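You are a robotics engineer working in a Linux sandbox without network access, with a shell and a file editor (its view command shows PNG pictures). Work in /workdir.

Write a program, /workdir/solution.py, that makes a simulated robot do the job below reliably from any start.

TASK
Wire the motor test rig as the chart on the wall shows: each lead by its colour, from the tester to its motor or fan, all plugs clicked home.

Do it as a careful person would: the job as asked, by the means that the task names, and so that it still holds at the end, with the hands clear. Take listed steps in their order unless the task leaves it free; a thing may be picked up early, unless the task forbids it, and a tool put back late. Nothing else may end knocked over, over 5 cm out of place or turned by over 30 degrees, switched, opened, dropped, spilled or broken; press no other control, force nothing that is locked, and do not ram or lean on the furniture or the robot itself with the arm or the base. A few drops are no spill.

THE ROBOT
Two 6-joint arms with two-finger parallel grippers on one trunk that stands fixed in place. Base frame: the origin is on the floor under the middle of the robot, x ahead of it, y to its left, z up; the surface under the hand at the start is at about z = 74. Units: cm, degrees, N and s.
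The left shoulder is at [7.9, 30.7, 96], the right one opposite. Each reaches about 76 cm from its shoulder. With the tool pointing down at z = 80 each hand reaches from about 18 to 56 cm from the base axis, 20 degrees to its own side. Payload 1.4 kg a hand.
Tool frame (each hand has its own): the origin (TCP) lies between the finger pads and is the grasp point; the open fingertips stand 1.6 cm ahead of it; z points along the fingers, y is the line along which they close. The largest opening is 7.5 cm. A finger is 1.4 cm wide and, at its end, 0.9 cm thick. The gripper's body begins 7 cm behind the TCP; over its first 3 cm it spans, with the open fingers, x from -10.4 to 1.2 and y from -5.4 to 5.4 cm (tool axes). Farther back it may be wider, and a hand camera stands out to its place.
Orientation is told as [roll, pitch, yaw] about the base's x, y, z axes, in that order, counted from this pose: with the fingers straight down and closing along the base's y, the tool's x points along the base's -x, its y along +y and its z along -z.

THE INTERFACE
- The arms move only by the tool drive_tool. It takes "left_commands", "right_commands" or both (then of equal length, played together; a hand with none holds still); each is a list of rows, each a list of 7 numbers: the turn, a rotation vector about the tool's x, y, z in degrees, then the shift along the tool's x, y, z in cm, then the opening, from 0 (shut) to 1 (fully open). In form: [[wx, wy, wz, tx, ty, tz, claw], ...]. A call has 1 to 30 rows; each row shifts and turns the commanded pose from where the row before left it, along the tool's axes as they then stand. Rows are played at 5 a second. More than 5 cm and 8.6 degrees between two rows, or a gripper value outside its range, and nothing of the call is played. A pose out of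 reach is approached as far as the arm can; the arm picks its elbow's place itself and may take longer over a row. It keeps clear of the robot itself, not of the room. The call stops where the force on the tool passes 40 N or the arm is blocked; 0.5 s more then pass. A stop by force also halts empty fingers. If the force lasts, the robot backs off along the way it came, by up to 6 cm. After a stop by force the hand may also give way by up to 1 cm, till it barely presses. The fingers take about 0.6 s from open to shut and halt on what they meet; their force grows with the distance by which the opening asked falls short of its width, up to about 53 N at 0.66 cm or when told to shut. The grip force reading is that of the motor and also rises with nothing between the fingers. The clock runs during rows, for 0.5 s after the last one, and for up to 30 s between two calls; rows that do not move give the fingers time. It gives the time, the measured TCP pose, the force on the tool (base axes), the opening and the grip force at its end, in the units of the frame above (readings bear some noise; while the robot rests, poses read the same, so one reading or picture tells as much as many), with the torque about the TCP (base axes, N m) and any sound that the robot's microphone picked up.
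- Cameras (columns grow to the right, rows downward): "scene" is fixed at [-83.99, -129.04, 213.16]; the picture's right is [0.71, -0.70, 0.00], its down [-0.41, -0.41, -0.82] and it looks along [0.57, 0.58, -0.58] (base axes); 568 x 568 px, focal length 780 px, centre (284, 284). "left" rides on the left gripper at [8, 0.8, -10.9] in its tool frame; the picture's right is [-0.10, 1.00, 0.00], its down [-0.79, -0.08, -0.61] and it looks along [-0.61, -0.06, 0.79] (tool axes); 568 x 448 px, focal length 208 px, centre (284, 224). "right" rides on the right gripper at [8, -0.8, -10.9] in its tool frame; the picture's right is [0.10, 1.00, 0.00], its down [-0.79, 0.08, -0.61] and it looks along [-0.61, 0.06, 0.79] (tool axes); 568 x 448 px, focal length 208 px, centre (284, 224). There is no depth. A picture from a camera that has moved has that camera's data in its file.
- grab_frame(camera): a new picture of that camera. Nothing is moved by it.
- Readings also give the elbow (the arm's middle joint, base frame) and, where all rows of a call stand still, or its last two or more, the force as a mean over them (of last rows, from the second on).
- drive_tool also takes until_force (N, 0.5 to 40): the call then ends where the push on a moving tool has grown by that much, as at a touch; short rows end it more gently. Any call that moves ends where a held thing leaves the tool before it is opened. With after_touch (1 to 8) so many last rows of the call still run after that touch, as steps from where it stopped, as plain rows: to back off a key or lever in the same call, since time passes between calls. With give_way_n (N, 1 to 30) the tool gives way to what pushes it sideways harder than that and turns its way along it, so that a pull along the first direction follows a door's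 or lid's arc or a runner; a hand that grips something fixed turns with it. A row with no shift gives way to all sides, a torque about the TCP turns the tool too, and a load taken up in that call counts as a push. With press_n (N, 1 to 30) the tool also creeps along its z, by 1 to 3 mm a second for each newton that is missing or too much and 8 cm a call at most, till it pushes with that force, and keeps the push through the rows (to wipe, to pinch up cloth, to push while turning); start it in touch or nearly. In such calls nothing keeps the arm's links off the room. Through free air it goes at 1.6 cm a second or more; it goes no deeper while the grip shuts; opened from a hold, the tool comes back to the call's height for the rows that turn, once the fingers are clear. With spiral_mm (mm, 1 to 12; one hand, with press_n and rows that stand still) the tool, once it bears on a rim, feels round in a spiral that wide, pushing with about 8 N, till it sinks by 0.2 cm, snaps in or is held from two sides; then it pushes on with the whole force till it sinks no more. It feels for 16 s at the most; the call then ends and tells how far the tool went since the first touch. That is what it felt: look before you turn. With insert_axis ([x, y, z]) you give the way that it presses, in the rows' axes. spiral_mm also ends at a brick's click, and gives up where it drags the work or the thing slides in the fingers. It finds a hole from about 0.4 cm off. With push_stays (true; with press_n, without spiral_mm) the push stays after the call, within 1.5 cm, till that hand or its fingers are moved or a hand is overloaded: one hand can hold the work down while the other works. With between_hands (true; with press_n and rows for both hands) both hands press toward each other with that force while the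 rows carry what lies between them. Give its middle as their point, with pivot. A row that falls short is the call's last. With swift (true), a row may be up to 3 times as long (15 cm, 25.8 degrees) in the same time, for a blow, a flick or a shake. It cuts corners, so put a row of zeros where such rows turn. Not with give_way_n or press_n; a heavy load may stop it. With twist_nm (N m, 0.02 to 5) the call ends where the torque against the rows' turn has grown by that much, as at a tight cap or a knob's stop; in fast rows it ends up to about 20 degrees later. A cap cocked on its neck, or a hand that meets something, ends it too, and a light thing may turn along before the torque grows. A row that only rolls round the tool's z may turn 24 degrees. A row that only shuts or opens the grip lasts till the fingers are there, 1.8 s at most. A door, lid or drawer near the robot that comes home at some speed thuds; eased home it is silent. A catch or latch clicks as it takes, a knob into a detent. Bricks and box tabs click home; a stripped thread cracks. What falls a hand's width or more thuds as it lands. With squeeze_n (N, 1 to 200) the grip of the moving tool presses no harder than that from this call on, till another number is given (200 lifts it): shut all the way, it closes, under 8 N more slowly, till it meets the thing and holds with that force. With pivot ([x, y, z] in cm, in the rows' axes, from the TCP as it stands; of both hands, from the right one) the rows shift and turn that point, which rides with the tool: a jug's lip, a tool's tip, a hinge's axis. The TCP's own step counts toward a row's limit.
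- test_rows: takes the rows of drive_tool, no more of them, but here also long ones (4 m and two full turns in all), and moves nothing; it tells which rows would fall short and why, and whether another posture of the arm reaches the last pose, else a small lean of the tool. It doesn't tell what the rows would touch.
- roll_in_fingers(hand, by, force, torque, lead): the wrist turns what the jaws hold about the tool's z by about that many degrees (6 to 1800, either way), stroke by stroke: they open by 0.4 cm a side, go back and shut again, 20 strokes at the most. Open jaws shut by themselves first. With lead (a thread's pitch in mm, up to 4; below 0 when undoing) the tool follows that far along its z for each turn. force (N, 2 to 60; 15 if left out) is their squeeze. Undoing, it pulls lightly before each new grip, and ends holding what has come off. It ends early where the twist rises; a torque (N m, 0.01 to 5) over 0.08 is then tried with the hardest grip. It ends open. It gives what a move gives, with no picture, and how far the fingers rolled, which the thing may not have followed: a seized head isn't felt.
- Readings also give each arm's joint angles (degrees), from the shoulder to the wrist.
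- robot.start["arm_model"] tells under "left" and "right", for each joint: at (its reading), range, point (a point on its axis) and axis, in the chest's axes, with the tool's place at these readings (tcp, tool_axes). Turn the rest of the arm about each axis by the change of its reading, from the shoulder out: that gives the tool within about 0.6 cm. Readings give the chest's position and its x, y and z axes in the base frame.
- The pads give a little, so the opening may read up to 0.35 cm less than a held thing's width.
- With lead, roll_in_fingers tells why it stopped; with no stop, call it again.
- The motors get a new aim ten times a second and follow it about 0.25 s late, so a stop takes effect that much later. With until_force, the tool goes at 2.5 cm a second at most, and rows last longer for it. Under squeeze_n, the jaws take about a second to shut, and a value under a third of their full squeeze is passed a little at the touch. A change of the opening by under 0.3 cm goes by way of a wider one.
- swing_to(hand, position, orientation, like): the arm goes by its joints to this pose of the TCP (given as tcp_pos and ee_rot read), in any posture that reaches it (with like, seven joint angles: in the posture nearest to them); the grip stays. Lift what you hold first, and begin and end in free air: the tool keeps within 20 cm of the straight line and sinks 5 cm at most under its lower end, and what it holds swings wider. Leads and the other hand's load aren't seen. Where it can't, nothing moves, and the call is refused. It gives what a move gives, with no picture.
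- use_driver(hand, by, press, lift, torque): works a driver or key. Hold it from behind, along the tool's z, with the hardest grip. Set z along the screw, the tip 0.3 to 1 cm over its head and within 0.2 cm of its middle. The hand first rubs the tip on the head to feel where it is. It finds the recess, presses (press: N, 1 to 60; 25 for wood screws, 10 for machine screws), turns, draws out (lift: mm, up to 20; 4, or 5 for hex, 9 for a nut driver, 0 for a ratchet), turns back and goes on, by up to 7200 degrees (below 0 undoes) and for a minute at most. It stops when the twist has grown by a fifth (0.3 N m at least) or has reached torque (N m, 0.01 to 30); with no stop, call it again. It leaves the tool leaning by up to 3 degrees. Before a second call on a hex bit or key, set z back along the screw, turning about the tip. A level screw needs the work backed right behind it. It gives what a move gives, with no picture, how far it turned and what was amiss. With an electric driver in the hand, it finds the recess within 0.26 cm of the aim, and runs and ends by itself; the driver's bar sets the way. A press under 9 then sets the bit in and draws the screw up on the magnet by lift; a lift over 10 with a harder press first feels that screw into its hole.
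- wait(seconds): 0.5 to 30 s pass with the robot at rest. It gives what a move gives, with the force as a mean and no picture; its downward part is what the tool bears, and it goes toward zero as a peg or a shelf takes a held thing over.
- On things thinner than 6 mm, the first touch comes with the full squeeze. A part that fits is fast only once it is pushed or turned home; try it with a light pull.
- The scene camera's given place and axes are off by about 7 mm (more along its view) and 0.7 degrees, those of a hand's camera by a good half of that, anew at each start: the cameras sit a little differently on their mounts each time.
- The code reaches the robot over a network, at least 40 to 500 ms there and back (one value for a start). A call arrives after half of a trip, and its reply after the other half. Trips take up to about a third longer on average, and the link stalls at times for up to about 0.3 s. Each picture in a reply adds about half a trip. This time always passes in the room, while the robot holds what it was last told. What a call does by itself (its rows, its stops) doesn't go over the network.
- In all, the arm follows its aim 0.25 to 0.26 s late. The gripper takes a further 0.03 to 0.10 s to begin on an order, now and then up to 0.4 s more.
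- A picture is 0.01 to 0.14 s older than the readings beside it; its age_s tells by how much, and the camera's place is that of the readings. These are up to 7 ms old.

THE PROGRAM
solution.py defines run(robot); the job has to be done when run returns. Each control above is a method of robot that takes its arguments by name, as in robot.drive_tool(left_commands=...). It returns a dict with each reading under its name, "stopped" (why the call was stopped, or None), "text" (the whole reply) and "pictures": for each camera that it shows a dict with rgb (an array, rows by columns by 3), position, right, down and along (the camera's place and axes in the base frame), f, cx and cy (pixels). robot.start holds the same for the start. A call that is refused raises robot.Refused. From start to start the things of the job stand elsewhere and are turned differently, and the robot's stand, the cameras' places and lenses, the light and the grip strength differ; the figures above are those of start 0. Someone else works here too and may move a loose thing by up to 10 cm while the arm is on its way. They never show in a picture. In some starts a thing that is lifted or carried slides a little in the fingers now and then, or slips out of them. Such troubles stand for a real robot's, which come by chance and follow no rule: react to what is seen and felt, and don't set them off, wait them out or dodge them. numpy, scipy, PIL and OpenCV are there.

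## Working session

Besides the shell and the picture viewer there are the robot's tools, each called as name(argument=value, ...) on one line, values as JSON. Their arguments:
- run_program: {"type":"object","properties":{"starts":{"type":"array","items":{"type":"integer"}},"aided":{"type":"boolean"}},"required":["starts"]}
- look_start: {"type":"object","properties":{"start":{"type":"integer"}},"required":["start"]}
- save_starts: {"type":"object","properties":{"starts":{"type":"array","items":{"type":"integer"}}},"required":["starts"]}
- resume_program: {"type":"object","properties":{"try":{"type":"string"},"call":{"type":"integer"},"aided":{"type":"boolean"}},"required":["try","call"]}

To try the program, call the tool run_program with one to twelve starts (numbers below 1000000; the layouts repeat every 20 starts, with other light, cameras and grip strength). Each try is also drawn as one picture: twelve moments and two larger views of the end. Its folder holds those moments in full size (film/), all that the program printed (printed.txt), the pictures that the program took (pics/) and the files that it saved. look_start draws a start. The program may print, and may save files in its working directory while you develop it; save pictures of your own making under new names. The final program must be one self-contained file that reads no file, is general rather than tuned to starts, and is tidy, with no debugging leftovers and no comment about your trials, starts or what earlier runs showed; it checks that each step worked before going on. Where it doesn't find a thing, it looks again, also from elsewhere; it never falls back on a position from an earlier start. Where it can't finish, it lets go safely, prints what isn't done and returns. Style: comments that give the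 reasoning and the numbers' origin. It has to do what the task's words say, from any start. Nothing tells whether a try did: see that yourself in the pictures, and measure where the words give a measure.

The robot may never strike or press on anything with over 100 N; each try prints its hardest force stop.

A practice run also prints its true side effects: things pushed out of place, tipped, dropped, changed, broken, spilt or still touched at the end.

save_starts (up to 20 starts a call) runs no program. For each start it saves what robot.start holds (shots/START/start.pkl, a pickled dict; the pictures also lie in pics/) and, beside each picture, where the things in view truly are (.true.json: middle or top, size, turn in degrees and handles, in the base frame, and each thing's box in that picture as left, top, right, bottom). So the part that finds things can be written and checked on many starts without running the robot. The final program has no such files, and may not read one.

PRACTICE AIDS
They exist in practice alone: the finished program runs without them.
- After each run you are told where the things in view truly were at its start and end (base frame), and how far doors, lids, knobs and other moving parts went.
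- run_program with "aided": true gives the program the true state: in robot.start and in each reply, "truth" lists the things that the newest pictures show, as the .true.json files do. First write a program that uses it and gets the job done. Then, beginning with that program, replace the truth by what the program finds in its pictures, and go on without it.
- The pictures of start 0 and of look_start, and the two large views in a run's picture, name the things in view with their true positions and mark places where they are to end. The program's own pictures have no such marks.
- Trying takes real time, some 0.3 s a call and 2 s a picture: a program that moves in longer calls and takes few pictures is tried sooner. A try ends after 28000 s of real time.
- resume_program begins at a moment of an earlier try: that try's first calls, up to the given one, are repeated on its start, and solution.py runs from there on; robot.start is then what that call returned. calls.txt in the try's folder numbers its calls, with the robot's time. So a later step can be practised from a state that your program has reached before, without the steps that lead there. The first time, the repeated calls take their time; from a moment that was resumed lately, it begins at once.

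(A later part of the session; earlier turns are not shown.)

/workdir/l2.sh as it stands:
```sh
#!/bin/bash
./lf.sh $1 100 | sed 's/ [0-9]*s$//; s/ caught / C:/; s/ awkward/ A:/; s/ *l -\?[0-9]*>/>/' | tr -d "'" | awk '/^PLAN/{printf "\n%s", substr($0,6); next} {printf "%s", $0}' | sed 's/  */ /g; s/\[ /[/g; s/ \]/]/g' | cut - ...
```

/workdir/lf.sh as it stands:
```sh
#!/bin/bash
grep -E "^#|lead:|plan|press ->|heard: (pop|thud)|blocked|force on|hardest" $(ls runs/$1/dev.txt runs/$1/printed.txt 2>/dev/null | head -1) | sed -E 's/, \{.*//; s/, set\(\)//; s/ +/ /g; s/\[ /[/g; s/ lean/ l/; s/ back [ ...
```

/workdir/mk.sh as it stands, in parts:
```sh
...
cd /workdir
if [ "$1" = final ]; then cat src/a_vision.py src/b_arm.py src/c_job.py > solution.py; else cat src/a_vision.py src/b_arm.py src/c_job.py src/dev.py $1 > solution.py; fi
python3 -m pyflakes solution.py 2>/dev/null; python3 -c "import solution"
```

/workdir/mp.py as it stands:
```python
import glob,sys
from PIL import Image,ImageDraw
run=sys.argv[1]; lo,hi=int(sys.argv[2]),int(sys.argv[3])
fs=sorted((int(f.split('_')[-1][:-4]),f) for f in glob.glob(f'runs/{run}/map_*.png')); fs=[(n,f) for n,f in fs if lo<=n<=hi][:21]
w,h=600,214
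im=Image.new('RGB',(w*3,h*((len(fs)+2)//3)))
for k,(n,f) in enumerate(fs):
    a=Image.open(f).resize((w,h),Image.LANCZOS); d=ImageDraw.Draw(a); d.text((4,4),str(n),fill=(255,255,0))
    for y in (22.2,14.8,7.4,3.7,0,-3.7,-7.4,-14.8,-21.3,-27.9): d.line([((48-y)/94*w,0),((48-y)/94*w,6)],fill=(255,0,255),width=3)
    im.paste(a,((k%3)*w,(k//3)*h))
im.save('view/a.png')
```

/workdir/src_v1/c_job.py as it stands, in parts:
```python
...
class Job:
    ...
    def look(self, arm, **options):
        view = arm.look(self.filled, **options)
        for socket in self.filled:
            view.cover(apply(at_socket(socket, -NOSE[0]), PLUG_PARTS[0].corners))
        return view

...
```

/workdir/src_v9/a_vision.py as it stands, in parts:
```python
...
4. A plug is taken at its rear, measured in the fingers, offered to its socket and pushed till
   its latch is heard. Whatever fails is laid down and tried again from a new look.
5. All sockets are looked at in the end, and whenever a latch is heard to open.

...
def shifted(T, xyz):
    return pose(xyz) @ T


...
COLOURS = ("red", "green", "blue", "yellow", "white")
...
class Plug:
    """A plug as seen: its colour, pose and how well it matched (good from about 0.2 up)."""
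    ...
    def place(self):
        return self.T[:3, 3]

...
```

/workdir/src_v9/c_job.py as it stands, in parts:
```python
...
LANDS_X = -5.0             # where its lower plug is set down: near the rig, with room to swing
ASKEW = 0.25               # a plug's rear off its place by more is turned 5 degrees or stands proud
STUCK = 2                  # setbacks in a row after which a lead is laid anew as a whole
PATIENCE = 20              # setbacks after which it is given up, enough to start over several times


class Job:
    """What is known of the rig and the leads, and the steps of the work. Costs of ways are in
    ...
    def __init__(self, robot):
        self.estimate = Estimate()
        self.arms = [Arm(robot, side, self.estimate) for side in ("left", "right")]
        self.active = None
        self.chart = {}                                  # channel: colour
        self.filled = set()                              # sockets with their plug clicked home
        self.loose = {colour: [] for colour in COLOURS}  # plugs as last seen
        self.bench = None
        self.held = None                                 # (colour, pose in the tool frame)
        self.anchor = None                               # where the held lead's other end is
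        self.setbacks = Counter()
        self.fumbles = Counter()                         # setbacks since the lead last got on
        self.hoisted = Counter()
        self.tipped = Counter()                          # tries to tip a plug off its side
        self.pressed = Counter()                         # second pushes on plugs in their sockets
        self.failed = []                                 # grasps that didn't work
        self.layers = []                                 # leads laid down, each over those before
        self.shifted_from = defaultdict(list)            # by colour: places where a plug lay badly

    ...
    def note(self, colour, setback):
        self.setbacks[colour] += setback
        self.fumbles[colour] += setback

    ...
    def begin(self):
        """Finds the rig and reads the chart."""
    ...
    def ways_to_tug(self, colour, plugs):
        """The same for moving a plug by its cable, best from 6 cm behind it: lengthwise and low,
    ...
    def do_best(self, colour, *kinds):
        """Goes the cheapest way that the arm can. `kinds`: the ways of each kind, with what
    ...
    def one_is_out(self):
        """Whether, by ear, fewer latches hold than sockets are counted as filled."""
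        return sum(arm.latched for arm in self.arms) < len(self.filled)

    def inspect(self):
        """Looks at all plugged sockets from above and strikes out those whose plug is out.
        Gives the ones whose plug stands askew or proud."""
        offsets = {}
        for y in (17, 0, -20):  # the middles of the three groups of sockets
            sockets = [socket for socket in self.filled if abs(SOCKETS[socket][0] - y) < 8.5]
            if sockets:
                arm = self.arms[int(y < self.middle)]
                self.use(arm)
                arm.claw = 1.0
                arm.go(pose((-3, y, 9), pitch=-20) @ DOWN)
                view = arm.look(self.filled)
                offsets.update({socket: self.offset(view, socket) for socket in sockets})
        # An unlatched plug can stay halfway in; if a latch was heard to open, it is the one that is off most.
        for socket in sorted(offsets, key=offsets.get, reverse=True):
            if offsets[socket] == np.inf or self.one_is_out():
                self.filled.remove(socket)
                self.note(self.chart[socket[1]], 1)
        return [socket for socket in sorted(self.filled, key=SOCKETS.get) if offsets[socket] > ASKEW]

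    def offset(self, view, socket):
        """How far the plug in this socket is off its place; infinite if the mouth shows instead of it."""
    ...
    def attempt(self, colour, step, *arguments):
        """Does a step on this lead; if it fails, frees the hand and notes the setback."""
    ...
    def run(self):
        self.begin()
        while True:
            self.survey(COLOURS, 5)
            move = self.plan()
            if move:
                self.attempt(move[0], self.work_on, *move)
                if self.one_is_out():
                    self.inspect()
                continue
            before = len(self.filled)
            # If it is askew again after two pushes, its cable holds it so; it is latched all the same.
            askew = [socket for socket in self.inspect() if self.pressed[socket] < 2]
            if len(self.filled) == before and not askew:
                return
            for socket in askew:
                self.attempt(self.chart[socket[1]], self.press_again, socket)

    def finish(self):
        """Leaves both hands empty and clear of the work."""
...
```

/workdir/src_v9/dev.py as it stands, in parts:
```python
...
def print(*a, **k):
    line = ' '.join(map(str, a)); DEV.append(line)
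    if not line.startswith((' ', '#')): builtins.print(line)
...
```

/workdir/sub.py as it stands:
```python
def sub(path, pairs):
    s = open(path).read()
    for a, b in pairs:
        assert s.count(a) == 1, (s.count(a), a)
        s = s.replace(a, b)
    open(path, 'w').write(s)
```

```bash
cd /workdir && cat > ed13.py <<'EOF'
from sub import sub
sub('src/c_job.py', [
('''ASKEW = 0.25               # a plug's rear off its place by more is turned 5 degrees or stands proud
''', '''ASKEW = 0.25               # a plug's rear off its place by more is turned 5 degrees or stands proud
UNLATCHED = 0.43           # more than the socket's play allows a latched plug
'''),
('''PATIENCE = 20              # setbacks after which it is given up, enough to start over several times
''', '''PATIENCE = 20              # setbacks after which it is given up, enough to start over several times
MOST_MOVES = 90            # for the whole job: six times what it takes to lay each lead aside and plug it in
'''),
('''        self.loose = {colour: [] for colour in COLOURS}  # plugs as last seen
''', '''        self.unheard = 0                                 # latches that took without a sound
        self.loose = {colour: [] for colour in COLOURS}  # plugs as last seen
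'''),
('''        return sum(arm.latched for arm in self.arms) < len(self.filled)
''', '''        return sum(arm.latched for arm in self.arms) + self.unheard < len(self.filled)
'''),
('''        # An unlatched plug can stay halfway in; if a latch was heard to open, it is the one that is off most.
        for socket in sorted(offsets, key=offsets.get, reverse=True):
            if offsets[socket] == np.inf or self.one_is_out():
                self.filled.remove(socket)
                self.note(self.chart[socket[1]], 1)
''', '''        # An unlatched plug can stay halfway in; if a latch was heard to open, it is the one that is off most.
        # But the eye has the last word, as one sound missed would put the count wrong for good.
        for socket in sorted(offsets, key=offsets.get, reverse=True):
            if offsets[socket] == np.inf or offsets[socket] > UNLATCHED and self.one_is_out():
                self.filled.remove(socket)
                self.note(self.chart[socket[1]], 1)
        self.unheard = len(self.filled) - sum(arm.latched for arm in self.arms)
'''),
('''        self.begin()
        while True:
''', '''        self.begin()
        for _ in range(MOST_MOVES):
'''),
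('''                self.attempt(self.chart[socket[1]], self.press_again, socket)
''', '''                self.attempt(self.chart[socket[1]], self.press_again, socket)
        self.inspect()  # so that what is reported is what was seen
'''),
])
sub('src/a_vision.py', [
('''   its latch is heard. Whatever fails is laid down and tried again from a new look.
''', '''   its latch is heard. Whatever fails is laid down and tried again from a new look; a lead
   that keeps failing is unplugged, hoisted to hang straight, and begun anew.
''')])
EOF
python3 ed13.py && cat > force3.py <<'EOF'
_wo = Job.work_on
STEP = [0]
def _work(self, colour, slot):
    STEP[0] += 1
    if STEP[0] == 1:
        c = min(COLOURS, key=lambda c: -abs(self.loose[c][0].place[1]) if len(self.loose[c]) == 2 else 99)
        a, b = self.loose[c]
        fake = Plug(c, shifted(a.T, (b.place - a.place) / np.linalg.norm(b.place - a.place) * 2), b.score)
        self.loose[c] = [a, fake]
        return self.do_best(c, (self.ways_to_tug(c, self.loose[c]), 20))
    n = len(self.filled)
    if n >= 4: raise RuntimeError('enough')
    _wo(self, colour, slot)
    if n == 1 and len(self.filled) == 2:
        self.active.latched -= 1; print('missed a snap on purpose')
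Job.work_on = _work
_jr = Job.run
def _run2(self):
    try: _jr(self)
    except RuntimeError: self.inspect()
Job.run = _run2
EOF
./mk.sh force3.py; grep -h "leant" runs/033_*/dev.txt | cut -c1-140; grep -l "leant" runs/033_*/dev.txt; for d in runs/033_*; do echo $(basename $d) $(stat -c %y $d/dev.txt | cut -c12-19) $(tail -1 $d/dev.txt | sed 's/.*real/real/'); done; ./l2.sh 033_start503 150 | head -12
```

```text
   #1726  the right forearm leant on something, up to 7 N
   #1727  the right forearm leant on something, up to 12 N
   #1728  the right forearm leant on something, up to 12 N | heard: pop
runs/033_start519/dev.txt
033_start500 01:53:38 real 1101 cpu 44
033_start503 01:56:27 real 1293 cpu 56
033_start505 01:50:28 real 889 cpu 35
033_start506 01:50:46 real 954 cpu 38
033_start507 01:49:56 real 903 cpu 33
033_start508 01:56:56 real 1275 cpu 52
033_start510 01:48:16 real 755 cpu 30
033_start512 01:51:30 real 997 cpu 41
033_start513 01:54:23 real 1149 cpu 46
033_start515 01:53:34 real 1076 cpu 45
033_start517 01:49:08 real 833 cpu 29
033_start519 04:29:15 real 10441 cpu 641

(red, -9) C:gy yg A: #20 hoist <right red [-13 -7 -3] [-0 -0 32]> -9
(blue, -36) C:gy wr_ yg A: #52 hoist <right blue [-12 -23 -3] [-3 -2 1]> -36
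(red, 31) C:gy_ wr_ yg A: #83 hoist <left red [-8 -11 -3] [1 -2 -17]> 31
(white, None) C:gy_ yg A: #113 shift <right white [-11 -1 -3] [-1 -1 -4]> -7
(white, None) C:gy yg A: #136 plug_in <right white [-10 3 -3] [2 -2 32]> (tester, FAN) OK
(white, None) C:gy yg A: #167 tug <right white [-9 -7 -3] [0 0 -22]> [-6 2 1] { #173 heard: pop} #175 inspect
(white, -7) C:gy yg A: w #186 tug <right white [-12 -4 -3] [0 0 -16]> [2 6 3]
(white, None) C:gy yg A: #203 plug_in <right white [-5 0 -2] [1 0 -10]> (tester, FAN) OK
(white, None) C:gy yg A: #234 tug <right white [-8 -10 -3] [0 0 0]> [-7 -0 1]
(white, None) C:gy yg A: #253 plug_in <right white [-6 -14 -3] [-1 -2 -39]> (load, FAN) OK
(yellow, 8) C:gy yg A: #283 hoist <right yellow [-6 5 -3] [3 -1 -15]> 8
```

run_program(starts=[517,510], aided=true)

```text
start 517: the program ran to its end; ended at 426 s after 270 calls; force stops 0; side effects: none; picture: runs/034_start517/film.png
truly, at the start (base frame, cm): red lead middle [26.1, -14.7, 74.3]; red plug middle [35.4, -8.9, 74.6], turned -72.0 degrees; red plug middle [37.0, -13.9, 74.6], turned -72.0 degrees; green lead middle [16.1, 21.1, 74.3]; green plug middle [26.9, 22.8, 74.6], turned -95.0 degrees; green plug middle [26.4, 17.6, 74.6], turned -95.0 degrees; blue lead middle [26.2, -29.6, 74.3]; blue plug middle [35.7, -24.1, 74.6], turned -74.0 degrees; blue plug middle [37.1, -29.1, 74.6], turned -74.0 degrees; yellow lead middle [24.5, 10.0, 74.3]; yellow plug middle [33.8, 15.9, 74.6], turned -72.0 degrees; yellow plug middle [35.4, 10.9, 74.6], turned -72.0 degrees; white lead middle [25.1, 0.2, 74.3]; white plug middle [35.3, 4.1, 74.6], turned -83.0 degrees; white plug middle [36.0, -1.0, 74.6], turned -83.0 degrees
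truly, at the end (base frame, cm): red lead middle [24.9, 37.7, 74.3]; red plug middle [37.3, 36.0, 74.6], turned -110.0 degrees; red plug middle [28.9, 26.8, 74.6], turned -140.0 degrees; green lead middle [16.1, 21.1, 74.3]; green plug middle [26.9, 22.8, 74.6], turned -95.0 degrees; green plug middle [26.4, 17.6, 74.6], turned -95.0 degrees; blue lead middle [25.7, -28.9, 74.3]; blue plug middle [37.3, -31.4, 74.6], turned -110.0 degrees; blue plug middle [31.3, -38.3, 74.6], turned -132.0 degrees; yellow lead middle [31.7, -11.2, 76.4]; yellow plug middle [39.8, -20.0, 78.0], turned -90.0 degrees; yellow plug middle [39.8, -2.5, 78.1], turned -89.0 degrees; white lead middle [31.7, -16.1, 77.0]; white plug middle [39.8, -26.4, 78.1], turned -94.0 degrees; white plug middle [39.8, -6.3, 78.0], turned -89.0 degrees; folded orange t-shirt middle [9.0, -56.6, 77.1], turned -89.0 degrees
missed a snap on purpose
yellow lead: the plug slipped out
Not plugged in: tester X, tester Y, tester Z, load X, load Y, load Z
rig [41.84 -0.23 78.24 -2.47] real 480 cpu 21

start 510: the program ran to its end; ended at 404 s after 266 calls; force stops 0; side effects: none; picture: runs/034_start510/film.png
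truly, at the start (base frame, cm): red lead middle [26.6, -5.8, 74.4]; red plug middle [36.7, -10.1, 74.6], turned -125.0 degrees; red plug middle [33.5, -14.4, 74.6], turned -128.0 degrees; green lead middle [27.5, 23.1, 74.3]; green plug middle [38.4, 24.2, 74.6], turned -98.0 degrees; green plug middle [37.7, 19.1, 74.6], turned -98.0 degrees; blue lead middle [30.0, -18.4, 74.3]; blue plug middle [40.9, -15.5, 74.6], turned -103.0 degrees; blue plug middle [39.8, -20.6, 74.6], turned -103.0 degrees; yellow lead middle [26.9, 13.8, 74.3]; yellow plug middle [37.8, 14.7, 74.6], turned -99.0 degrees; yellow plug middle [37.0, 9.6, 74.6], turned -99.0 degrees; white lead middle [30.2, -5.6, 74.4]; white plug middle [39.5, 0.2, 74.6], turned -73.0 degrees; white plug middle [41.1, -4.8, 74.6], turned -71.0 degrees
truly, at the end (base frame, cm): red lead middle [26.2, 35.0, 74.3]; red plug middle [36.8, 36.2, 74.6], turned -98.0 degrees; red plug middle [36.4, 29.4, 74.6], turned -110.0 degrees; green lead middle [27.5, 23.0, 74.3]; green plug middle [38.4, 24.0, 74.6], turned -98.0 degrees; green plug middle [37.7, 19.1, 74.6], turned -98.0 degrees; blue lead middle [36.4, -6.2, 76.3]; blue plug middle [44.8, -13.4, 78.1], turned -92.0 degrees; blue plug middle [44.8, 1.2, 78.0], turned -88.0 degrees; yellow lead middle [25.6, 16.5, 74.4]; yellow plug middle [36.9, 14.5, 74.6], turned -111.0 degrees; yellow plug middle [33.1, 8.9, 74.6], turned -122.0 degrees; white lead middle [35.6, -16.2, 76.1]; white plug middle [44.8, -6.2, 78.0], turned -89.0 degrees; white plug middle [44.8, -26.4, 78.1], turned -92.0 degrees; folded orange t-shirt middle [14.1, -56.6, 77.1], turned -89.0 degrees
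missed a snap on purpose
Not plugged in: tester X, tester Y, tester E, load X, load Y, load E
rig [45.74  1.64 78.33  1.21] real 476 cpu 25
```

```bash
cd /workdir && for s in 517 510; do ./l2.sh 034_start$s 150; done; awk '/#16[0-9] survey/,/^#175 t/' runs/033_start503/dev.txt | cut -c1-220 | head -12; python3 mp.py 033_start503 110 285
```

```text
(blue, -36) C:awkward #18 tug <right blue [-8 -31 -3] [0 0 14]> [1 -6 3]
(blue, -36) C:awkward #37 hoist <right blue [-5 -25 -3] [-3 0 27]> -36
(red, 31) C:awkward #65 hoist <left red [-5 -10 -3] [-3 -1 18]> 31
(white, None) C:awkward #94 plug_in <right white [-5 -2 -3] [-1 -3 8]> (tester, FAN) OK
(white, None) C:awkward #126 plug_in <right white [-5 2 -3] [-1 -3 20]> (load, FAN) OK #148 inspect
(yellow, None) C:awkward #168 plug_in <left yellow [-5 9 -3] [-1 -2 19]> (tester, E) { #178 heard: thud | stopped in row 9 (left hand): the held thing
(yellow, None) C:awkward #193 plug_in <left yellow [-4 11 -3] [-2 -2 42]> (tester, E) OK
(yellow, None) C:awkward #229 plug_in <right yellow [-7 12 -3] [-1 -1 43]> (load, E) OK
(green, None) C:awkward #262 inspect


(red, 31) C:br rb rw wr A: ry #18 tug <right blue [-12 -21 -3] [0 0 4]> [0 -6 3] { #22 stopped in row 2 (right hand): the force on the tool changed by
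(yellow, 11) C:rw wr A: y #37 hoist <left yellow [-8 13 -3] [8 -4 -10]> 11
(blue, -36) C:gy_ rw wr A: #66 hoist <right blue [-4 -17 -3] [-0 -1 4]> -36
(red, 31) C:gy_ rw wr A: #98 hoist <left red [-9 -11 -3] [2 -1 -34]> 31
(white, None) C:gy_ A: #130 plug_in <right white [-4 -5 -3] [-1 -2 4]> (load, FAN) OK
(white, None) C:gy_ A: #162 plug_in <right white [-8 -6 -3] [-1 0 54]> (tester, FAN) OK #185 inspect
(blue, None) C:gy_ A: #202 plug_in <right blue [-8 -32 -3] [0 1 -15]> (load, Z) OK
(blue, None) C:gy_ A: #232 plug_in <right blue [-8 -35 -3] [3 -2 -63]> (tester, Z) OK
(yellow, None) C:gy_ A: #259 inspect

  #166 survey -> 3 views r(-5,29,9 s0.3) r(-7,33,-3 s0.3) g(-4,18,22 s0.3) g(-6,23,20 s0.3) b(-9,-32,-7 s0.5) b(-10,-40,-18 s0.4) y(-4,11,-19 s0.5) y(-7,6,-15 s0.4) w(-3,-9,12 s0.3)
  #166 plan -> ('white', None) caught gy yg awkward  0s
   ways plug 
   ways unplug 8.0 r y-7 l50.0  | 8.7 l y-7 l50.0 
   ways shift 
#167 t242 tug <right white [-9.19 -7.91 -3.45] [  0.    0.  -22.3] s0.00 lean 10 back 0.3 turn 0> [-6.48  2.65  1.  ]
   #173  heard: pop
  #175 tug -> 3.22
#175 t254 inspect
```

View /workdir/view/a.png

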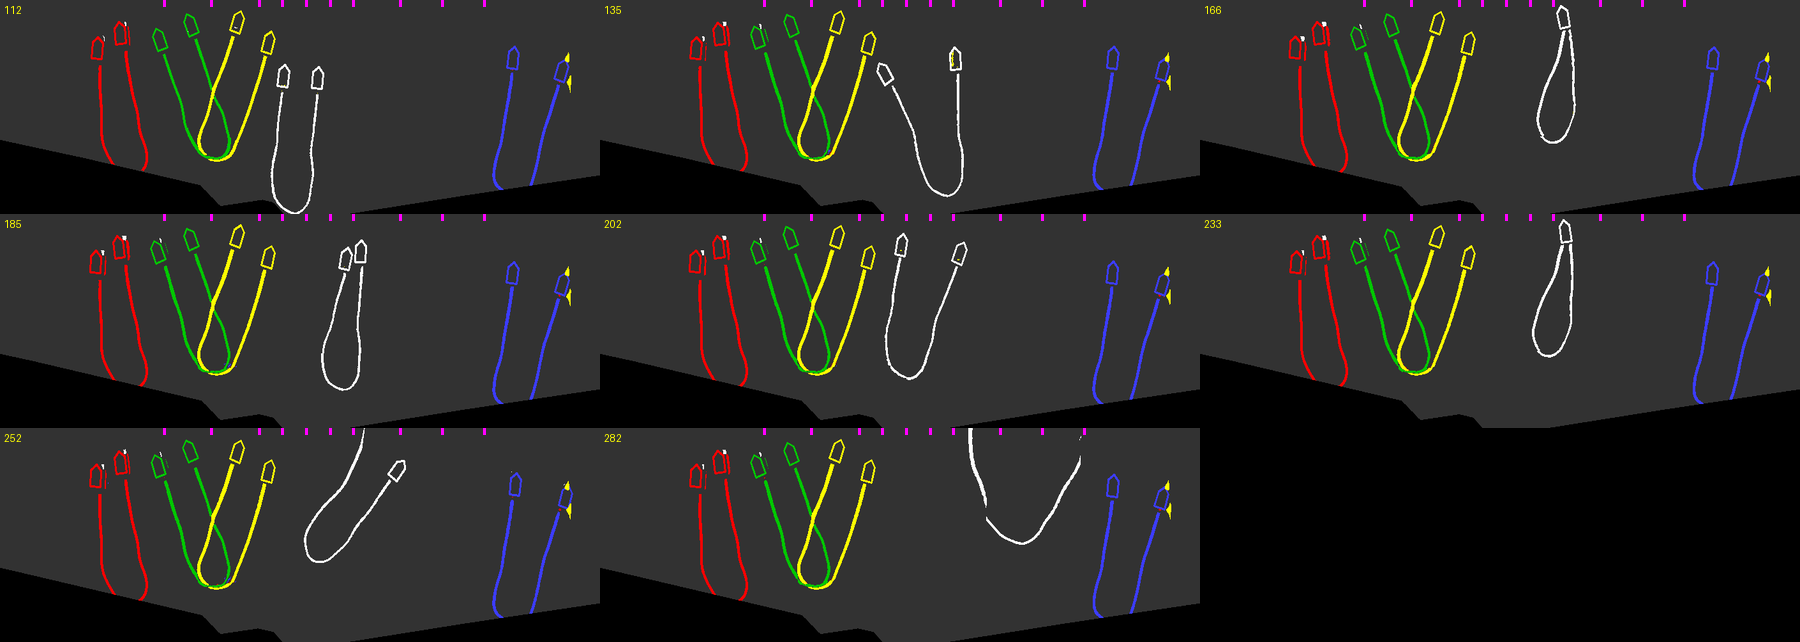

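```bash
cd /workdir && cat mk.sh && wc -l src/*.py && grep -n "def " src/c_job.py
```

```text
#!/bin/bash
cd /workdir
if [ "$1" = final ]; then cat src/a_vision.py src/b_arm.py src/c_job.py > solution.py; else cat src/a_vision.py src/b_arm.py src/c_job.py src/dev.py $1 > solution.py; fi
python3 -m pyflakes solution.py 2>/dev/null; python3 -c "import solution"
   810 src/a_vision.py
   333 src/b_arm.py
   971 src/c_job.py
   113 src/dev.py
  2227 total
23:def hold(lean, back, gap):
30:def closed_on(opening, width):
36:def hand_points():
49:def meets_rig(tool, filled):
60:def grid(T, xs, ys, zs):
66:def at_socket(socket, gap, height=0.0):
71:def lies_well(plug):
81:    def for_plugging(cls, arm, plug):
85:    def from_above(cls, arm, plug, lean, turn=0, ahead=0.0):
90:    def tool(self, T, gap=HIGH):
95:    def footprint(self, height, ys=(-2.2, -1.8, -1.4, -1.1, 1.1, 1.4, 1.8, 2.2)):
100:    def cable_beside(self, bench):
103:    def hindrance(self, bench, raised):
134:def gap_between(a, b):
138:def passes(start, end, y):
142:def changes_hands(start, end, middle):
147:def covered(lying, lane):
153:def outline(plugs):
161:def plugging_cost(lead, here, others, looped, middle):
175:def laying_cost(lead, here, y, others, looped, middle):
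188:def first_move(leads, done, caught, under, middle):
255:    def __init__(self, robot):
275:    def sockets(self, colour):
278:    def open_sockets(self, colour):
281:    def note(self, colour, setback):
285:    def other_end(self, plug):
293:    def rise(self, arm):
298:    def use(self, arm):
313:    def begin(self):
328:    def survey(self, colours, most):
334:        def wanted(colour):  # from over 17 cm aside, a plug is too small to tell how it lies
339:        def effort(lookout):  # best near where the wanted plugs were, and away from the views so far
362:    def find(self, view, colour, near=None):
370:    def blocked(self, tool):
376:    def off_frame(self, tool):
382:    def pluggable(self, plug):
386:    def middle(self):
390:    def crossed(self, colour):
401:    def tidy(self, colour):
407:    def plan(self):
435:    def grasp_cost(self, grasp):
444:    def tried(self, grasp):
449:    def effort(self, arm, *tools):
453:    def ways_to_plug(self, colour):
470:    def ways_to_unplug(self, colour):
478:    def grasps_to_move(self, plug, turns):
489:    def ways_to_hoist(self, colour, aim):
498:    def curl(self, plug):
504:    def hoisting(self, grasp, aim):
518:    def ways_to_shift(self, plug):
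532:    def ways_to_tug(self, colour, plugs):
557:    def landing(self, arm, aim):
603:    def pick(self, grasp):
656:    def carry(self, arm, way, step=2.5):
666:    def arc(self, arm, *ending):
688:    def lay_down(self, arm, aim):
702:    def release(self, arm):
710:    def let_go(self, arm):
722:    def shift(self, grasp, aim):
729:    def hoist(self, grasp, aim):
752:    def tug(self, grasp, pull):
772:    def check_hold(self, arm, taken):
782:    def plug_in(self, grasp, socket):
796:            def tool(gap, height):
809:    def grip_seated(self, arm, socket):
829:    def unplug(self, grasp, socket):
843:    def do_best(self, colour, *kinds):
867:    def one_is_out(self):
871:    def inspect(self):
893:    def offset(self, view, socket):
901:    def press_again(self, socket):
917:    def work_on(self, colour, slot):
928:    def attempt(self, colour, step, *arguments):
937:    def run(self):
956:    def finish(self):
963:def run(robot):
```

```bash
cd /workdir && sed -n 1,420p src/c_job.py
```

```text
# --------------------------------------------------------------------------
# How the hand holds a plug
# --------------------------------------------------------------------------

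# The corners (tool x, z) with which a finger touches things: its straight back edge, its tip,
# then the steps of its sloping edge. The first step stands 3.3 cm out.
FINGER_CORNERS = np.array([(0.55, 0, -3.0), (0.45, 0, 1.68), (-0.8, 0, 1.55), (-3.3, 0, 0.55), (-5.2, 0, -1.6),
                           (-7.1, 0, -3.7)])
FINGER_EDGE = np.vstack([np.linspace(a, b, 15) for a, b in zip(FINGER_CORNERS, FINGER_CORNERS[1:4])])
# So a plug only gets home if it is held at its rear by fingers that lean toward the socket.
# At 50 degrees that step is 2.55 cm ahead of the TCP and stays 0.4 cm behind the body's
# front; a few degrees more would bring the camera down onto the leads on the mat.
PLUGGING_LEAN, PLUGGING_BACK = 50.0, 1.85
LEANS = (40, 20, 0, -10, -18)  # for taking a plug from above; leaning back, the hand gets closer to the rig
LOW, HIGH = 0.2, 0.5   # fingertips over the mat: on a clear mat, and clearing a cable
READY = 2.7            # opening round a plug; it fits between the tester's plugs, 3.7 cm apart
HOVER = 6.0            # over the grasp: the fingertips clear plugs that are in their sockets
TOUCH = 22             # N that end a way down; well beyond the 15 N that the joints' friction may show


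def hold(lean, back, gap):
    """The tool's pose in the frame of a lying plug: leaning toward its nose, the TCP `back`
    behind its middle and the fingers' lowest point `gap` over its underside."""
    T = pose((-back, 0, 0), pitch=-lean) @ DOWN
    return shifted(T, (0, 0, gap - BODY[2] / 2 - apply(T, FINGER_CORNERS)[:, 2].min()))


def closed_on(opening, width):
    """Whether the shut fingers have a thing of this width between them. The pads give, so the
    opening reads up to a third of a centimetre less."""
    return -0.33 < opening - width < 0.05


def hand_points():
    """Points on the outside of the ready hand, with its camera, in the tool frame. The fifth joint's
    motor stands 9 cm out from the roll axis (x = -4.4), in a direction that changes with the roll."""
    fingers = [corner + (0, y, 0) for corner in FINGER_CORNERS for y in np.linspace(-1, 1, 3) * (2.5 - corner[2] / 4)]
    palm = itertools.product(np.linspace(-10.4, 1.2, 4), np.linspace(-5.4, 5.4, 4), (-7, -10))
    camera = itertools.product((6.8, 9.2), (-2, 2), (-9.7, -12.1))
    wrist = [apply(pose((-4.4, 0, -13.6), yaw=roll), (-9, 0, 0)) for roll in range(-60, 61, 20)]
    return np.array([*fingers, *palm, *camera, *wrist])


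HAND_POINTS = hand_points()


def meets_rig(tool, filled):
    """Whether the hand would touch the rig (its board reaches from y = -32.5 to 27, the
    motors' pulleys to z = 6.5, the fan to 8.8) or a plug in its socket; with 4 mm to spare."""
    x, y, z = apply(tool, HAND_POINTS).T
    top = np.where(abs(y - SOCKETS["load", "FAN"][0]) < 3.5, 8.8, np.where((x > 1) & (abs(y) > 10.5), 6.5, RIG_TOP))
    hit = (x > -0.4) & (y > -33) & (y < 27.5) & (z < top + 0.4)
    for socket in filled:
        hit |= (x > -BODY[0] - BOOT - 0.4) & (abs(y - SOCKETS[socket][0]) < 1.2) & (z < 1)
    return hit.any()


def grid(T, xs, ys, zs):
    """Points 2 mm apart, half a cable's thickness, in a box about the pose T."""
    return apply(T, np.stack(np.meshgrid(*(np.arange(low, high + 0.01, 0.2) for low, high in (xs, ys, zs))),
                             -1).reshape(-1, 3))


def at_socket(socket, gap, height=0.0):
    """A plug's pose with its tip `gap` before a socket."""
    return pose((-TIP - gap, SOCKETS[socket][0], height))


def lies_well(plug):
    """Whether a plug lies flat, or with its tail propped up no more than the hand can follow,
    and not facing the robot, where the wrist can't get behind it."""
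    return abs(plug.T[2, 1]) < 0.4 and -CLEAR_DIP < dip(plug.T) < 28 and abs(heading(plug.T)) < 110


class Grasp(namedtuple("Grasp", "arm plug lean back turn")):
    """A way to take a lying plug; with `turn` = 180 the hand faces its tail."""

    @classmethod
    def for_plugging(cls, arm, plug):
        return cls(arm, plug, PLUGGING_LEAN, PLUGGING_BACK, 0)

    @classmethod
    def from_above(cls, arm, plug, lean, turn=0, ahead=0.0):
        """For moving a plug about: with the pads at the body's middle, or `ahead` of it."""
        pad = apply(hold(lean, 0, 0), (-0.15, 0, 1.15))[0]  # the middle of the part that grips
        return cls(arm, plug, lean, pad - ahead, turn)

    def tool(self, T, gap=HIGH):
        """For plugging, the hand follows a plug whose tail is propped up."""
        pitch = dip(T) if self.lean == PLUGGING_LEAN and dip(T) > CLEAR_DIP else 0
        return level(T) @ pose(pitch=pitch, yaw=self.turn) @ hold(self.lean, self.back, gap)

    def footprint(self, height, ys=(-2.2, -1.8, -1.4, -1.1, 1.1, 1.4, 1.8, 2.2)):
        """Where the fingers come within `height` of the mat as they go down and close."""
        points = apply(self.tool(self.plug.T, LOW), np.vstack([FINGER_EDGE + (0, y, 0) for y in ys]))
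        return points[points[:, 2] < points[:, 2].min() - LOW + height]

    def cable_beside(self, bench):
        return bench.taken(self.footprint(CABLE + 0.3)) > 0.03

    def hindrance(self, bench, raised):
        """A cost for what lies in the fingers' way: little for a cable on the mat, which they can
        clear; much for a plug, and for a cable that they would trap and carry off. The leads
        of the `raised` colours hang from sockets."""
        others = [colour for colour in COLOURS if colour != self.plug.colour]
        T, low = level(self.plug.T), self.footprint(BODY[2] + 0.1)
        beside = [apply(inv(level(plug.T)), low) for plug in bench.plugs if plug is not self.plug]
        return (0.3 * self.cable_beside(bench)
                + 6 * any(((abs(p[:, 0] - 0.1) < 1.8) & (abs(p[:, 1]) < 0.85)).any() for p in beside)
                + 4 * ramp(bench.taken(grid(T, (-0.8, 0.8), (-0.4, 0.4), (0, 0)), others), 0.05, 0.2)
                + 3 * ramp(bench.hanging(grid(T, (-1.5, 2.0), (-1.8, 1.8), (0.7, 2.7)), set(raised) & set(others)),
                           0.01, 0.06))


# --------------------------------------------------------------------------
# The order of work
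# --------------------------------------------------------------------------

LENGTH = 38  # of a lead; left to itself it lies in a U with both plugs side by side
SPAN = 32    # with its plugs farther apart than this it is taut
SLACK = 25   # up to here the springy cable doesn't drag the one plug after the other
APART = 7    # between the plugs of a lead that is laid aside: room for a finger, and for scatter
ACROSS = 15  # so far beyond the robot's middle each arm can take a plug
MAT_Y = (-41, 37)  # the mat's ends

# A lead as the plan sees it: the y range of its loose plugs and of its sockets, whether one end
# is in already, whether it has to be laid better first, how often it was hoisted, and a cost
# for starting with it now.
Lead = namedtuple("Lead", "lying lane begun awkward hoisted delay")


def gap_between(a, b):
    return max(a[0] - b[1], b[0] - a[1])


def passes(start, end, y):
    return (y - start) * (y - end) < 0


def changes_hands(start, end, middle):
    """Whether no one arm reaches both of these y."""
    return min(start, end) < middle - ACROSS and max(start, end) > middle + ACROSS


def covered(lying, lane):
    """How surely (0 to 1) the loop of a lead plugged in at `lane` lies on or by these plugs;
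    it bulges out by 1.5 to 4 cm beyond its sockets."""
    return min(max((4 - gap_between(lying, lane)) / 2.5, 0), 1)


def outline(plugs):
    """The area that a loose lead's U takes up behind its plugs; its bend is often out of sight."""
    along = sum(plug.T[:2, 0] for plug in plugs)
    along = along / (np.linalg.norm(along) + 1e-9)
    return cv2.convexHull(np.float32([plug.place[:2] - back * along + aside * along[::-1] * (1, -1)
                                      for plug in plugs for back in (0, LENGTH / 2) for aside in (-0.3, 0.3)]))


def plugging_cost(lead, here, others, looped, middle):
    """The trouble in plugging in a lead that lies at `here`, with loose plugs at `others` and
    finished leads at the lanes `looped`."""
    # The first plug goes to the nearer socket; the other shouldn't be dragged, least onto a loop.
    stretch, nearer = min((max(abs(y - here[0]), abs(y - here[1])) * (not lead.begun), y) for y in lead.lane)
    dragged = [nearer + SLACK * np.sign(here[0] - nearer)] * 2
    way = (min(here[0], lead.lane[0]), max(here[1], lead.lane[1]))
    return (7 * sum(covered(there, lead.lane) for there in others)         # plugs that its loop buries
            + 0.15 * sum(gap_between(way, there) < 0 for there in others)  # leads that it passes over
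            + 0.3 * max(0, stretch - SLACK)
            + 3 * (stretch > SLACK + 2) * max((covered(dragged, lane) for lane in looped), default=0)
            + sum(changes_hands(start, end, middle) for start, end in zip(here, lead.lane)))


def laying_cost(lead, here, y, others, looped, middle):
    """The same for laying it aside round `y`; infinite where there is no room or no arm gets there."""
    slot = (y - APART / 2, y + APART / 2)
    # High up an arm gets only half as far across.
    within_reach = (here[1] > middle - ACROSS and y > middle - ACROSS / 2
                    or here[0] < middle + ACROSS and y < middle + ACROSS / 2)
    if lead.begun or not within_reach or any(gap_between(slot, there) <= 3.5 for there in others):
        return np.inf
    return (1.5 + lead.hoisted + abs(y - sum(here) / 2) / 100
            + 0.15 * max(0, MAT_Y[0] - slot[0], slot[1] - MAT_Y[1])  # beyond the mat
            + 3 * max((covered(slot, lane) for lane in looped), default=0))


def first_move(leads, done, caught, under, middle):
    """(colour, None) to plug a lead in, or (colour, y) to lay it aside there.

    A plugged lead lies over whatever is loose in front of its sockets, and such a plug can
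    hardly be got out without pulling on it. So this searches for the cheapest way in which each
    lead finds its lane clear; taking a plug once more counts about 1. `done`: the lanes of
    finished leads. (a, b) is in `caught` if a, drawn along the mat, may take b with it, and in
    `under` if a lies beneath b. `middle`: the y before the robot's middle."""
    # A lead may be laid just clear of any lane, or farther out to the left, where the mat is free.
    lanes, room = [lead.lane for lead in leads.values()] + done, 5 + APART / 2
    edges = sorted({round(y) for lane in lanes for y in (lane[1] + room, lane[0] - room)})
    slots = [*edges, edges[-1] + APART - 1, edges[-1] + APART + 4]
    tick = itertools.count()
    queue, settled = [(0, 0, {colour: lead.lying for colour, lead in leads.items()}, None)], set()
    while True:
        cost, _, lying, first = heapq.heappop(queue)
        if not lying:
            return first
        if tuple(lying.items()) in settled:
            continue
        settled.add(tuple(lying.items()))
        untouched = {colour for colour in lying if lying[colour] is leads[colour].lying}
        looped = done + [lead.lane for colour, lead in leads.items() if colour not in lying]
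        for colour, here in lying.items():
            lead, rest = leads[colour], {other: there for other, there in lying.items() if other != colour}
            pairs = {(colour, other) for other in untouched if colour in untouched}
            moves = [(None, rest, plugging_cost(lead, here, rest.values(), looped, middle)
                      + 5 * bool(pairs & caught) + 5 * (lead.awkward and colour in untouched))]
            moves += [(y, {**lying, colour: (y - APART / 2, y + APART / 2)},
                       laying_cost(lead, here, y, rest.values(), looped, middle) + 1.2 * bool(pairs & under))
                      for y in [*slots, round(sum(here) / 2)]]
            for y, after, extra in moves:
                if extra < np.inf:
                    heapq.heappush(queue, (cost + extra + (0 if first else lead.delay), next(tick), after,
                                           first or (colour, y)))


# --------------------------------------------------------------------------
# The job
# --------------------------------------------------------------------------

# Poses (x, y, z, lean) in the base frame for the left arm; the right arm's are their mirror images.
# With the hand leaning 35 degrees, the camera has both the rig and the wall in view; with it about
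# upright, it sees the plugs from 28 cm, some 15 pixels long, and still the labels behind them.
PARKED = (27, 46, 100, 0)
FIRST_LOOKS = ((34, 2, 95, 35), (33, 10, 95, 35), (34, -5, 95, 35), (33, 18, 95, 35))
LOOKOUTS = ((32, 16, 91, 5), (35, 1, 90, 10), (32, 31, 91, 0), (40, 22, 90, 0), (40, 6, 90, 0), (28, 12, 94, -12),
            (28, 28, 94, -12))
# The robot's own frame reaches to x = 17 below z = 86.4, and the arm doesn't keep its camera off
# it by itself. The margins are for the joints' errors.
ROBOT_FRONT, ROBOT_TOP = 18.2, 87.5
# How a plug's tip is offered to a socket, try after try: so far aside, sliding down between these
# heights. The mouth leads it in from 2 mm off, and on the flat face it slides down by itself.
OFFERS = ((0, 0.25, 0.1), (0, 0.6, -0.45), (0.25, 0.45, -0.3), (-0.25, 0.45, -0.3))
HANG = MAT_Z + LENGTH + 5  # held this high, a lead hangs clear of the others
LANDS_X = -5.0             # where its lower plug is set down: near the rig, with room to swing
ASKEW = 0.25               # a plug's rear off its place by more is turned 5 degrees or stands proud
UNLATCHED = 0.43           # more than the socket's play allows a latched plug
STUCK = 2                  # setbacks in a row after which a lead is laid anew as a whole
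PATIENCE = 20              # setbacks after which it is given up, enough to start over several times
MOST_MOVES = 90            # for the whole job: six times what it takes to lay each lead aside and plug it in


class Job:
    """What is known of the rig and the leads, and the steps of the work. Costs of ways are in
    the plan's unit: about 1 for taking a plug once more."""

    def __init__(self, robot):
        self.estimate = Estimate()
        self.arms = [Arm(robot, side, self.estimate) for side in ("left", "right")]
        self.active = None
        self.chart = {}                                  # channel: colour
        self.filled = set()                              # sockets with their plug clicked home
        self.unheard = 0                                 # latches that took without a sound
        self.loose = {colour: [] for colour in COLOURS}  # plugs as last seen
        self.bench = None
        self.held = None                                 # (colour, pose in the tool frame)
        self.anchor = None                               # where the held lead's other end is
        self.setbacks = Counter()
        self.fumbles = Counter()                         # setbacks since the lead last got on
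        self.hoisted = Counter()
        self.tipped = Counter()                          # tries to tip a plug off its side
        self.pressed = Counter()                         # second pushes on plugs in their sockets
        self.failed = []                                 # grasps that didn't work
        self.layers = []                                 # leads laid down, each over those before
        self.shifted_from = defaultdict(list)            # by colour: places where a plug lay badly

    def sockets(self, colour):
        return [socket for socket in SOCKETS if self.chart[socket[1]] == colour]

    def open_sockets(self, colour):
        return [socket for socket in self.sockets(colour) if socket not in self.filled]

    def note(self, colour, setback):
        self.setbacks[colour] += setback
        self.fumbles[colour] += setback

    def other_end(self, plug):
        """Where the other end of this plug's lead is; the plug's own place if that isn't known."""
        ends = ([at_socket(socket, 0)[:3, 3] for socket in self.sockets(plug.colour) if socket in self.filled]
                + [other.place for other in self.loose[plug.colour] if other is not plug])
        return (ends or [plug.place])[0]

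    # ---- moving about and looking

    def rise(self, arm):
        """Straight up, till the hand is over the rig and the leads."""
        if arm.tool[2, 3] < RIG_TOP:
            arm.go(self.off_frame(shifted(arm.tool, (-0.5, 0, RIG_TOP + 2 - arm.tool[2, 3]))))

    def use(self, arm):
        """Makes this the working arm; the other waits at its side. On its first use the camera's
        mount is measured, with the fingers before another background if need be."""
        if arm is self.active:
            return
        other = self.arms[1 - arm.index]
        self.rise(other)
        other.station(PARKED)
        self.active = arm
        for place in ((32, 14, 96, 10), (30, 28, 92, 0), (34, 4, 90, 0)):
            if not arm.calibrated:
                arm.claw = 1.0
                arm.station(place)
                arm.calibrate()

    def begin(self):
        """Finds the rig and reads the chart."""
        # The labels only match from a guess that is right to a few cm and degrees, so several are tried.
        guesses = [(dx, 0, 0, yaw) for yaw in (0, -8, 8) for dx in (0, -4, 4)]
        found = False
        for arm, place in itertools.product(self.arms[::-1], FIRST_LOOKS):
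            self.use(arm)
            arm.station(place)
            view = arm.look(starts=guesses[:1] if found else guesses)
            found |= view.located
            self.chart = (read_chart(view) if view.located else None) or {}
            if self.chart:
                return
        raise Setback("the chart couldn't be read" if found else "the rig wasn't found")

    def survey(self, colours, most):
        """Looks from up to `most` places, till all loose plugs of these leads are seen from near."""
        expected = {colour: [plug.place for plug in self.loose[colour]] for colour in colours}
        lookouts, views = list(itertools.product(self.arms, LOOKOUTS)), []
        self.loose.update({colour: [] for colour in colours})

        def wanted(colour):  # from over 17 cm aside, a plug is too small to tell how it lies
            good = [plug for plug in self.loose[colour]
                    if plug.score > 0.2 and min(abs(view.eye[1] - plug.place[1]) for view in views) < 17]
            return len(good) < len(self.open_sockets(colour))

        def effort(lookout):  # best near where the wanted plugs were, and away from the views so far
            arm, place = lookout
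            y = apply(inv(self.estimate.rig), (place[0], place[1] * arm.outward, 0))[1]
            off = [abs(y - last[1]) for colour in filter(wanted, colours)
                   for last in [plug.place for plug in self.loose[colour]] or expected[colour]]
            again = sum(max(0, 14 - abs(view.eye[1] - y)) for view in views)
            return 2.5 * LOOKOUTS.index(place) + np.mean(off or [0]) + again + 6 * (arm is not self.active)

        while len(views) < most and any(map(wanted, colours)):
            arm, place = min(lookouts, key=effort)
            lookouts.remove((arm, place))
            self.use(arm)
            self.rise(arm)
            arm.claw = 1.0
            arm.station(place)
            views.append(arm.look(self.filled))
            for colour in filter(wanted, colours):
                # Two views place the same plug up to 2.5 cm apart; only one view can show two that touch.
                old, new = self.loose[colour], [plug for plug in self.find(views[-1], colour) if plug.score > 0.1]
                choices = (plugs[:len(self.open_sockets(colour))] for plugs in (distinct(old + new, 2.5), old, new))
                self.loose[colour] = max(choices, key=lambda plugs: sum(map(score, plugs)))
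        self.bench = Bench(views, sum(self.loose.values(), []), self.bench)

    def find(self, view, colour, near=None):
        """The loose plugs of a lead in a view; one that is in its socket isn't taken for them."""
        seated = [at_socket(socket, -NOSE[0]) for socket in self.filled]
        return [plug for plug in find_plugs(view, colour, len(self.open_sockets(colour)), near)
                if not any(PLUG_ROOM.hides(apply(inv(T), [plug.place]), apply(inv(T), view.eye))[0] for T in seated)]

    # ---- choosing

    def blocked(self, tool):
        """Whether the hand would touch the rig or the robot's own frame."""
        hand = apply(tool, HAND_POINTS)
        low = hand[hand[:, 2] + self.estimate.rig[2, 3] < ROBOT_TOP]
        return meets_rig(tool, self.filled) or (self.estimate.ahead(low) < ROBOT_FRONT).any()

    def off_frame(self, tool):
        """This pose, moved ahead so that the hand passes the robot's frame at any height, but not
        so far that a plug in it would touch the rig."""
        overlap = ROBOT_FRONT - self.estimate.ahead(apply(tool, HAND_POINTS)).min()
        return shifted(tool, (max(0, min(overlap, -5.5 - tool[0, 3])), 0, 0))

    def pluggable(self, plug):
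        return lies_well(plug) and not self.blocked(Grasp.for_plugging(None, plug).tool(plug.T))

    @property
    def middle(self):
        """The y at which the robot's middle meets the row of loose plugs."""
        return apply(inv(self.estimate.rig), (self.estimate.x[0] - 8, 0, 0))[1]

    def crossed(self, colour):
        """Whether a loose lead's ends cross like a ribbon's: the lines behind its plugs meet on the
        cable, and well before its bend."""
        plugs = self.loose[colour]
        if len(plugs) < 2:
            return False
        a, b = plugs
        behind = np.linalg.lstsq(np.array([a.T[:2, 0], -b.T[:2, 0]]).T, (a.place - b.place)[:2], rcond=None)[0]
        meeting = grid(level(a.T) @ pose((-behind[0], 0, 0)), (-0.8, 0.8), (-0.8, 0.8), (0, 0))
        return (HALF < behind).all() and (behind < LENGTH / 3).all() and self.bench.taken(meeting, [colour]) > 0.15

    def tidy(self, colour):
        """Whether a lead lies in a plain U, its plugs flat and with room for a finger between them.
        Turning a plug far toward the rig would twist the cable, which then rolls the other one over."""
        plugs = [plug for plug in self.loose[colour] if abs(plug.T[2, 2]) > 0.9 and abs(heading(plug.T)) < 60]
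        return len(plugs) == 2 and np.linalg.norm(plugs[0].place - plugs[1].place) > 3.2 and not self.crossed(colour)

    def plan(self):
        """The next lead and where it is to go, or None if there is nothing left to try."""
        leads, done, outlines = {}, [], {}
        for colour in COLOURS:
            plugs, lane = self.loose[colour], sorted(SOCKETS[socket][0] for socket in self.sockets(colour))
            if not self.open_sockets(colour) or self.setbacks[colour] >= PATIENCE:
                done.append(lane)
                continue
            ys = [plug.place[1] for plug in plugs] or [T[1, 3] for T in self.bench.cable(colour)] or lane
            begun = len(self.open_sockets(colour)) == 1
            awkward = not begun and (not self.tidy(colour) or self.fumbles[colour] >= STUCK)
            # First comes a lead that is begun, then one that sprawls where others are to lie;
            # unless it has failed often. Beyond 6, others would be moved over and over just to put it off.
            delay = min(6, (0 if begun else 2 if awkward else 4) + 0.6 * max(0, self.setbacks[colour] - 4))
```

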